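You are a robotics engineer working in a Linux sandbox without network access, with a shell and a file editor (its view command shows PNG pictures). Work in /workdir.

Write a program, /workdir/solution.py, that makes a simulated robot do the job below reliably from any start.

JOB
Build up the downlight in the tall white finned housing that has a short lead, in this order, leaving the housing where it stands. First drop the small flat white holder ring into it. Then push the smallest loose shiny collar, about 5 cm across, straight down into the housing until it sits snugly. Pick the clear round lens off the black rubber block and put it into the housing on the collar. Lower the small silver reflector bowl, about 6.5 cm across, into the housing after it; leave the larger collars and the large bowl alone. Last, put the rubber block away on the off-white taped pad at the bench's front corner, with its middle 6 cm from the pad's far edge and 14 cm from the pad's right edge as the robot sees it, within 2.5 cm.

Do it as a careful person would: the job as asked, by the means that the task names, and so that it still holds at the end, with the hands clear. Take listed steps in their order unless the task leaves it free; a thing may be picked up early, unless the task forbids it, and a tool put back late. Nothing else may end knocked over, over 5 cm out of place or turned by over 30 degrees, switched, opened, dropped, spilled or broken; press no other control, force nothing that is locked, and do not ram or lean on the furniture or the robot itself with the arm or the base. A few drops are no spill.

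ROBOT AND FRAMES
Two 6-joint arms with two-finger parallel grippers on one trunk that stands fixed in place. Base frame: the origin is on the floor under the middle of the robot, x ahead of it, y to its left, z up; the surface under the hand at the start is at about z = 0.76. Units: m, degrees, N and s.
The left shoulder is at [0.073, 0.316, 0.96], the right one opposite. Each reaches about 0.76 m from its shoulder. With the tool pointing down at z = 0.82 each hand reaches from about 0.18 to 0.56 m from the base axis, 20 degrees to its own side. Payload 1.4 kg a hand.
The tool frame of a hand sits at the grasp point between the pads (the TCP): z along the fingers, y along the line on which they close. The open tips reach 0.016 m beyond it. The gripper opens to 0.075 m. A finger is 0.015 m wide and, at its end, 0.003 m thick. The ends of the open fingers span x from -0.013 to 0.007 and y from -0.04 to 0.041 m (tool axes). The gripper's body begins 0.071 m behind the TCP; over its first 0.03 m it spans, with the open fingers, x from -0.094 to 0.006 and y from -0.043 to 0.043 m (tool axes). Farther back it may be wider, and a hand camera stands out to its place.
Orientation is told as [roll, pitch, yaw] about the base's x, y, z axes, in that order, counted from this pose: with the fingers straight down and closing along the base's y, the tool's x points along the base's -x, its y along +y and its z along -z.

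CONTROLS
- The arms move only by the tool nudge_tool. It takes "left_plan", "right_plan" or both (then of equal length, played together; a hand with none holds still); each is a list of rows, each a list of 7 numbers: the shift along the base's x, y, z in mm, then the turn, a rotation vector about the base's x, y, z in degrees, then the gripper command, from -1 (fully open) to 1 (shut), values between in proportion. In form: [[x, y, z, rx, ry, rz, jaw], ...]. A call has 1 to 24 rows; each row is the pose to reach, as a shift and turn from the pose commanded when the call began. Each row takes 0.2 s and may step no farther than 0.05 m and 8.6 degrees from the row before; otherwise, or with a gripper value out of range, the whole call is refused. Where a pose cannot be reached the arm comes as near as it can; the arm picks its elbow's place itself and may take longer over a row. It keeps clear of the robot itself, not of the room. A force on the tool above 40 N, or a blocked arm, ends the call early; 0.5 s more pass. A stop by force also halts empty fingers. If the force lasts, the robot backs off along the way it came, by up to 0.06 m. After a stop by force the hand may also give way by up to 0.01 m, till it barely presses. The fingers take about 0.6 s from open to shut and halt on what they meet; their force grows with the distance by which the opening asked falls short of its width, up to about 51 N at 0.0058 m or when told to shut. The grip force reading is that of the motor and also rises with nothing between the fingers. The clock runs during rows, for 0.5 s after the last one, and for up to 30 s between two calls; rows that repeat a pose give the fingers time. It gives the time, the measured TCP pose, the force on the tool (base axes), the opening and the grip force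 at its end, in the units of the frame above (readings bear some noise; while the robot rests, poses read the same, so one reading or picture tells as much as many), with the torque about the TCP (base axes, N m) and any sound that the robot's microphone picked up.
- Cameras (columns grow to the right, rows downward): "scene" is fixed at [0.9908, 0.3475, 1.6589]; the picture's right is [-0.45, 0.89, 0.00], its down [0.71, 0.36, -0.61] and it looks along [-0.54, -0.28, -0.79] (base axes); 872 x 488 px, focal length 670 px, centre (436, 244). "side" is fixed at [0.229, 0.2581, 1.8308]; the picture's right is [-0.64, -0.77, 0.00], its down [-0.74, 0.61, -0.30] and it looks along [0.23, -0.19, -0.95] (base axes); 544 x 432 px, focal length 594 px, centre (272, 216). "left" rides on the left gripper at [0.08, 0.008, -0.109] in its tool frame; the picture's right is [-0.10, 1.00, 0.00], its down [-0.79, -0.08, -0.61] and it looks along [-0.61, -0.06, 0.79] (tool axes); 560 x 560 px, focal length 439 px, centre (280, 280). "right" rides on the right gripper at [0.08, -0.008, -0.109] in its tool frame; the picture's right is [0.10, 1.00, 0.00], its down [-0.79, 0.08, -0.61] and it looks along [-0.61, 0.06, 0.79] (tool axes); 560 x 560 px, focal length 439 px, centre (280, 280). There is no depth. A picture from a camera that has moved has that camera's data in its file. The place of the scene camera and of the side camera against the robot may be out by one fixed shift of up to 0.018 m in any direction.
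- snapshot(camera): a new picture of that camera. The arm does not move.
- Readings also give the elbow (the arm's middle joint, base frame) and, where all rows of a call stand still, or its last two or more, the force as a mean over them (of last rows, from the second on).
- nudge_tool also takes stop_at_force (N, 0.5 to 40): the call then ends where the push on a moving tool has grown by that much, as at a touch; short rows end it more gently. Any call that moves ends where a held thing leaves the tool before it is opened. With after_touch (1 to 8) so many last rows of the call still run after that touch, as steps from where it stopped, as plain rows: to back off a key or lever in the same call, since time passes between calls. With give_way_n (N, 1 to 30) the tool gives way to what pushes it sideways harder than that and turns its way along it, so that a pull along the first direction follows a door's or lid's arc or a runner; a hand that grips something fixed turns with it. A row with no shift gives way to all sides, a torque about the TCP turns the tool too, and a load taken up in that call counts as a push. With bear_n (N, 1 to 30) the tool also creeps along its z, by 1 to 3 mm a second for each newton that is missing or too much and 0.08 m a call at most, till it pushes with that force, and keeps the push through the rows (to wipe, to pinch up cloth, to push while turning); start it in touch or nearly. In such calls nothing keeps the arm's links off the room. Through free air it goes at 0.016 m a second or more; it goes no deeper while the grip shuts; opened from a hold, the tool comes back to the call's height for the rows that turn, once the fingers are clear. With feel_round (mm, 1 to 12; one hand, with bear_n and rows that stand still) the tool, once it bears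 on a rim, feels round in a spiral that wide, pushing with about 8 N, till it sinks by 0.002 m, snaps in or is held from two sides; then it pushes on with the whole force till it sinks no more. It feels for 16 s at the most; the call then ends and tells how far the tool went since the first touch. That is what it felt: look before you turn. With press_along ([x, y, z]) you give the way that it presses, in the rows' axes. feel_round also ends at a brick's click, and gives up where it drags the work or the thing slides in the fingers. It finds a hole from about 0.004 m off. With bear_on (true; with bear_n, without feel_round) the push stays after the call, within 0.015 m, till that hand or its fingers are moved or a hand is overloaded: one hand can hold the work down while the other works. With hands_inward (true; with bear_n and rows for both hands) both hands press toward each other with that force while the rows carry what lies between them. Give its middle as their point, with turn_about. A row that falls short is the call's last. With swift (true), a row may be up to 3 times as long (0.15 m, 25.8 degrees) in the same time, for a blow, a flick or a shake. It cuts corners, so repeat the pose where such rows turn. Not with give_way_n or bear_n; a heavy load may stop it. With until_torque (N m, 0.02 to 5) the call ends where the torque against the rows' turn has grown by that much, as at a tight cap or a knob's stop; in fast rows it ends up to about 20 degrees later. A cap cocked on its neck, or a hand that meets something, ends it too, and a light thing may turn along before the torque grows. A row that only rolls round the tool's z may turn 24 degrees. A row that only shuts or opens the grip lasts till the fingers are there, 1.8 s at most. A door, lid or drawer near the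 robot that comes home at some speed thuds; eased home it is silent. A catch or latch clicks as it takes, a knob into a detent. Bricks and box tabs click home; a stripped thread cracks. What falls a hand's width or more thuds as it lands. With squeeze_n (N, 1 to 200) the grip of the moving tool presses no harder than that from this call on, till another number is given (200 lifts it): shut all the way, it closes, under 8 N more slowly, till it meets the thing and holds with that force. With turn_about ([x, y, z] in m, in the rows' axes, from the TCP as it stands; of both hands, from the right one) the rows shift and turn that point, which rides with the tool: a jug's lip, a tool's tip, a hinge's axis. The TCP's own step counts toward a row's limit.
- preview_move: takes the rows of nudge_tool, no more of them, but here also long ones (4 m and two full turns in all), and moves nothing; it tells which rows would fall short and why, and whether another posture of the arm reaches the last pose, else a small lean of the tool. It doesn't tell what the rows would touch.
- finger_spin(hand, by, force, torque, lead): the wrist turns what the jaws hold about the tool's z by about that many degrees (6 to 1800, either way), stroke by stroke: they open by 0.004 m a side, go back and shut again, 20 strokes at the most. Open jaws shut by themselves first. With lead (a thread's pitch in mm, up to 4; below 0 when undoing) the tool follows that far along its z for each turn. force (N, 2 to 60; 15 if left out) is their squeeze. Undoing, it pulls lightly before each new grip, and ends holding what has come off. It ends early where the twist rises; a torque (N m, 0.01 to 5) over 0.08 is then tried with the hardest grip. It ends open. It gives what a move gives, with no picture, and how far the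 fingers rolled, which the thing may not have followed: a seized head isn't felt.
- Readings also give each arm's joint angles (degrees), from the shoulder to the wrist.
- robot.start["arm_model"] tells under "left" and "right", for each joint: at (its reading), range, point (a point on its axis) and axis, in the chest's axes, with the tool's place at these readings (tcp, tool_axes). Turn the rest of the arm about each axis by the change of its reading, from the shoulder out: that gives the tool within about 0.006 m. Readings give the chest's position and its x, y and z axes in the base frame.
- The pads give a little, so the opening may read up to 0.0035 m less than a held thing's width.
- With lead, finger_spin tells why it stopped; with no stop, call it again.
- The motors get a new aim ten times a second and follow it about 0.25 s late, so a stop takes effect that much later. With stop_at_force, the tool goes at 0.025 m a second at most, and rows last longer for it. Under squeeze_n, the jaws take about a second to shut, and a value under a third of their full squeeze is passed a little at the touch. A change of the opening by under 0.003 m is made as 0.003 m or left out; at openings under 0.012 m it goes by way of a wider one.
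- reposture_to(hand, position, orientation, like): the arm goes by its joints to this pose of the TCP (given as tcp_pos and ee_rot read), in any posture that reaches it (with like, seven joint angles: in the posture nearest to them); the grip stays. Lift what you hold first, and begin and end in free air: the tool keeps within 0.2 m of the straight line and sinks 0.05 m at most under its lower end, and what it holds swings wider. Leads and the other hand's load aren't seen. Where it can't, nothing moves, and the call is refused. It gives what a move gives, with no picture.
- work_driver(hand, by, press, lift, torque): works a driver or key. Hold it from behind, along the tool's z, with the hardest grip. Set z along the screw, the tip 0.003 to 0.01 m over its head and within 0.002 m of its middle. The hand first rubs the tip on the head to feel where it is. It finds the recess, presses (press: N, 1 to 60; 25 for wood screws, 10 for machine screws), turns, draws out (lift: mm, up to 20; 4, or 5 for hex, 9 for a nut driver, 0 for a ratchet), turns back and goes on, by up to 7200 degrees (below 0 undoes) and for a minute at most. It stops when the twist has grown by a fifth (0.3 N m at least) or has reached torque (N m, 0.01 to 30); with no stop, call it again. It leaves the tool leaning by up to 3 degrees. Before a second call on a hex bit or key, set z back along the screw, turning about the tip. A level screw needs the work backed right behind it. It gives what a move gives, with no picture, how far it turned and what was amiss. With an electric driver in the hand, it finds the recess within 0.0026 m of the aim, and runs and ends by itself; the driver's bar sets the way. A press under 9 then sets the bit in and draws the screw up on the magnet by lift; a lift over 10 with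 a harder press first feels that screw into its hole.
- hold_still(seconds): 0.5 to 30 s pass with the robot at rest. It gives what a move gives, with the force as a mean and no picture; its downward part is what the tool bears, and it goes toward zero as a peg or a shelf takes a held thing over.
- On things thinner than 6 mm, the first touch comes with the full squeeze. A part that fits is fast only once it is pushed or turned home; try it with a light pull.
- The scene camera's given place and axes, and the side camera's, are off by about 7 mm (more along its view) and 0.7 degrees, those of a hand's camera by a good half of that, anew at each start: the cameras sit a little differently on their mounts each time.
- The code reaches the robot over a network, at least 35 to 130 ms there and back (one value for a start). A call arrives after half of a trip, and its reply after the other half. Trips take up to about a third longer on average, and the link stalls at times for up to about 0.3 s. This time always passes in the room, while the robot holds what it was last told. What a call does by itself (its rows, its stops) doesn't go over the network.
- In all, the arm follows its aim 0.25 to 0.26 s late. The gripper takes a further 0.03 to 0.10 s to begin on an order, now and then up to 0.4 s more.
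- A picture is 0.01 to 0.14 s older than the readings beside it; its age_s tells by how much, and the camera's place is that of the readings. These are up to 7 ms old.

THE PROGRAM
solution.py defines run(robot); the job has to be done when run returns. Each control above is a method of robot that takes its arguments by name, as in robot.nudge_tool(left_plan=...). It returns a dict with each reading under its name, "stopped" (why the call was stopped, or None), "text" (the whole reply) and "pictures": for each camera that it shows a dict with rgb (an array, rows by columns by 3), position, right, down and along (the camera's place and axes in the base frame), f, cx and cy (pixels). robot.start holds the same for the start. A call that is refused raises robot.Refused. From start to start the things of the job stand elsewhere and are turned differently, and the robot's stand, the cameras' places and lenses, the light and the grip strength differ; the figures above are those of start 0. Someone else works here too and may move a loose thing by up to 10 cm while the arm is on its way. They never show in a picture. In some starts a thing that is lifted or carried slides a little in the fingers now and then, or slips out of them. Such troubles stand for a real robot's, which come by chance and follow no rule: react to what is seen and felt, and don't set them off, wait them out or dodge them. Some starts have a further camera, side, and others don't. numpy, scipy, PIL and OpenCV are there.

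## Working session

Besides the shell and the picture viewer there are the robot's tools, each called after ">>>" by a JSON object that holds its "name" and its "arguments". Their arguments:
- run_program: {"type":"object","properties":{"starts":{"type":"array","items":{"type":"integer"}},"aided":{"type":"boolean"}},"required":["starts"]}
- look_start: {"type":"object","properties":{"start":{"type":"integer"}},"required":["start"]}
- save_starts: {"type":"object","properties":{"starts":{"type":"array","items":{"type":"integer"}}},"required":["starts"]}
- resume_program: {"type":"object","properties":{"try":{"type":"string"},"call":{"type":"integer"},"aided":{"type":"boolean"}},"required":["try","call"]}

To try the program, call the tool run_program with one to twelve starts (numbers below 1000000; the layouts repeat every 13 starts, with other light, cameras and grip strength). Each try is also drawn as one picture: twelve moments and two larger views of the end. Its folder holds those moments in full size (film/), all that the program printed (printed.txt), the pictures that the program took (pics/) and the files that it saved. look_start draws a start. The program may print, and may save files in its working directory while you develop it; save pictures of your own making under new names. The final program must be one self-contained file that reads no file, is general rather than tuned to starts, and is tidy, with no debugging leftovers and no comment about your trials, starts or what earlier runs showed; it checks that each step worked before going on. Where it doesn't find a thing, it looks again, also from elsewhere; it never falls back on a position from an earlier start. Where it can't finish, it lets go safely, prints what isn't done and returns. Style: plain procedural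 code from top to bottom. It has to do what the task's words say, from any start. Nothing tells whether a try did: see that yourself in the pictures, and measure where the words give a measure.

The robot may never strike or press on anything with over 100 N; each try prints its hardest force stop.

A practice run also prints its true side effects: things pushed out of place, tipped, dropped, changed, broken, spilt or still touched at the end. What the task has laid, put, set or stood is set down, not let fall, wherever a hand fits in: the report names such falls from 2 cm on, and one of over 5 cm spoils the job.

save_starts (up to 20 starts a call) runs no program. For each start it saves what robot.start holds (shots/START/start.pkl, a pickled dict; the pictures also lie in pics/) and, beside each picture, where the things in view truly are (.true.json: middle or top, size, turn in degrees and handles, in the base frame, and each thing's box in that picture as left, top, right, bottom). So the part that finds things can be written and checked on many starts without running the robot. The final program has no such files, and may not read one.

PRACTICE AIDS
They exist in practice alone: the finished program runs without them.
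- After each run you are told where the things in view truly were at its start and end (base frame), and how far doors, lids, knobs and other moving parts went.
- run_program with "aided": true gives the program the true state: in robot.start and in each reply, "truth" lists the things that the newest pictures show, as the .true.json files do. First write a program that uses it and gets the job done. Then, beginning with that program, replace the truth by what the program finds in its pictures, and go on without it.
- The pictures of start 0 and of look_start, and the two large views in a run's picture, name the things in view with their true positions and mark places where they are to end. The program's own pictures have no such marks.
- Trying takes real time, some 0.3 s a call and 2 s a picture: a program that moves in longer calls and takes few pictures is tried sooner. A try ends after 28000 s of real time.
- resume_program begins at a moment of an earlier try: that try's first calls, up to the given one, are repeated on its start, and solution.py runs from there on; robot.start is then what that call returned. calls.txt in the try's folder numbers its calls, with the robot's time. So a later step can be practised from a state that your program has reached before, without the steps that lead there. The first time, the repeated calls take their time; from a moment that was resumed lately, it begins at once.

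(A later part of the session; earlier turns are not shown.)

View /tmp/m2.png

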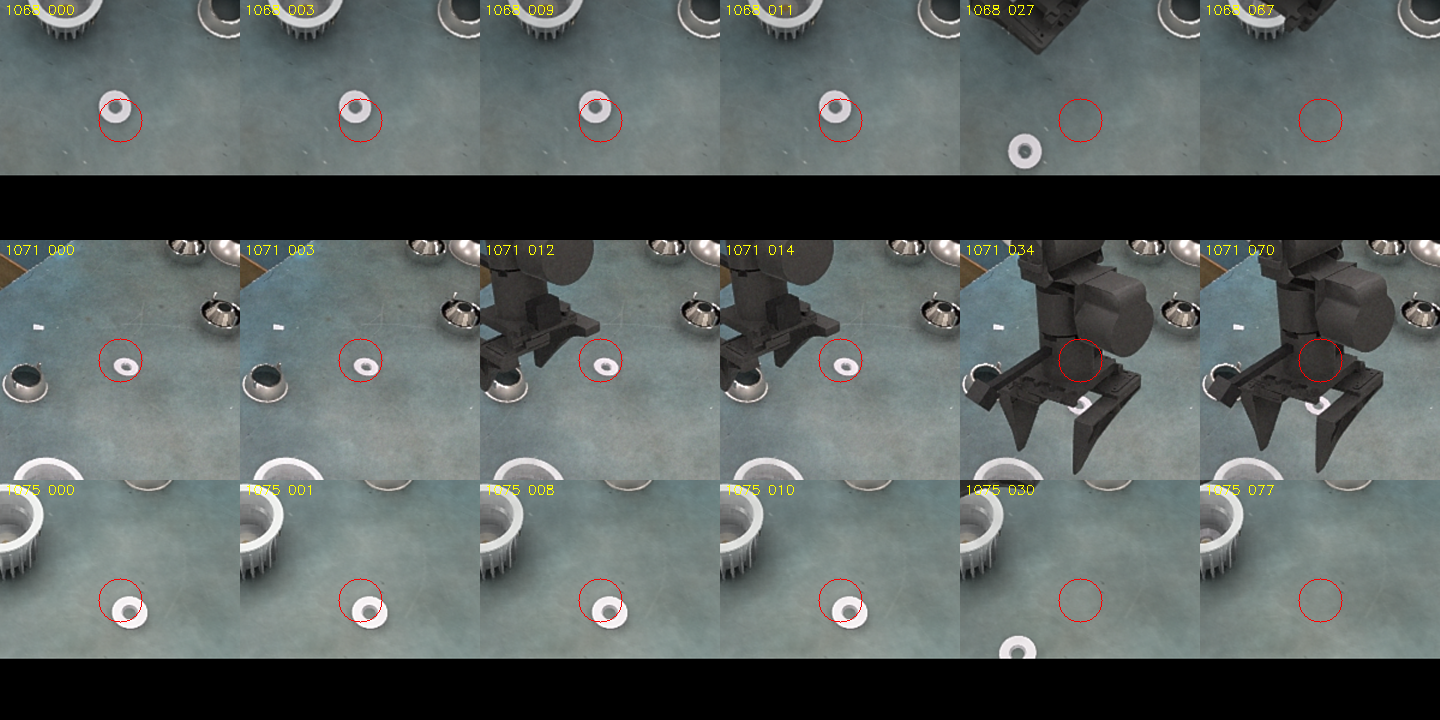

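View /workdir/runs/118_start1071/film.png

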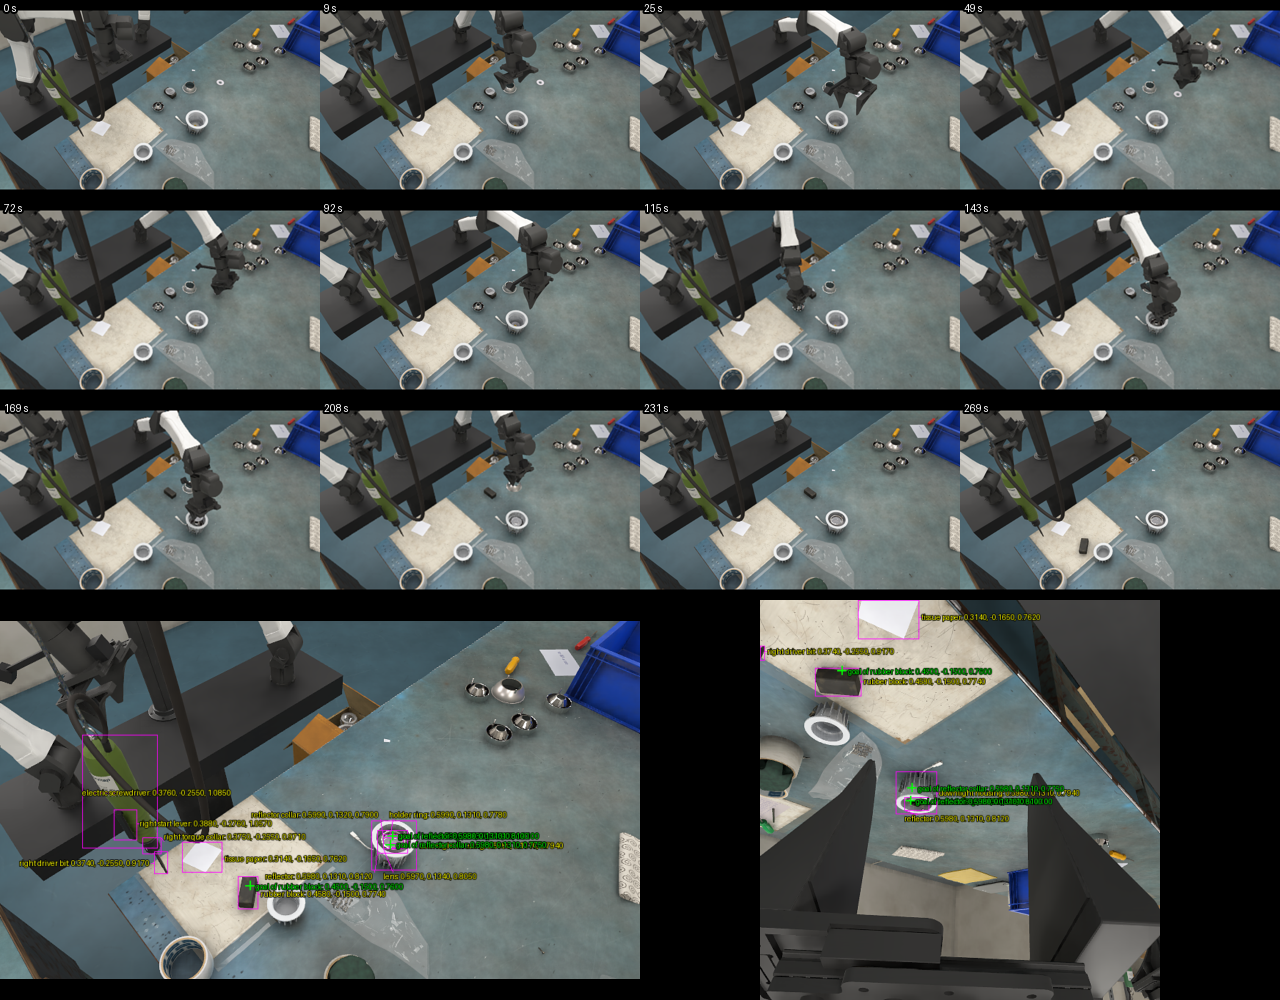

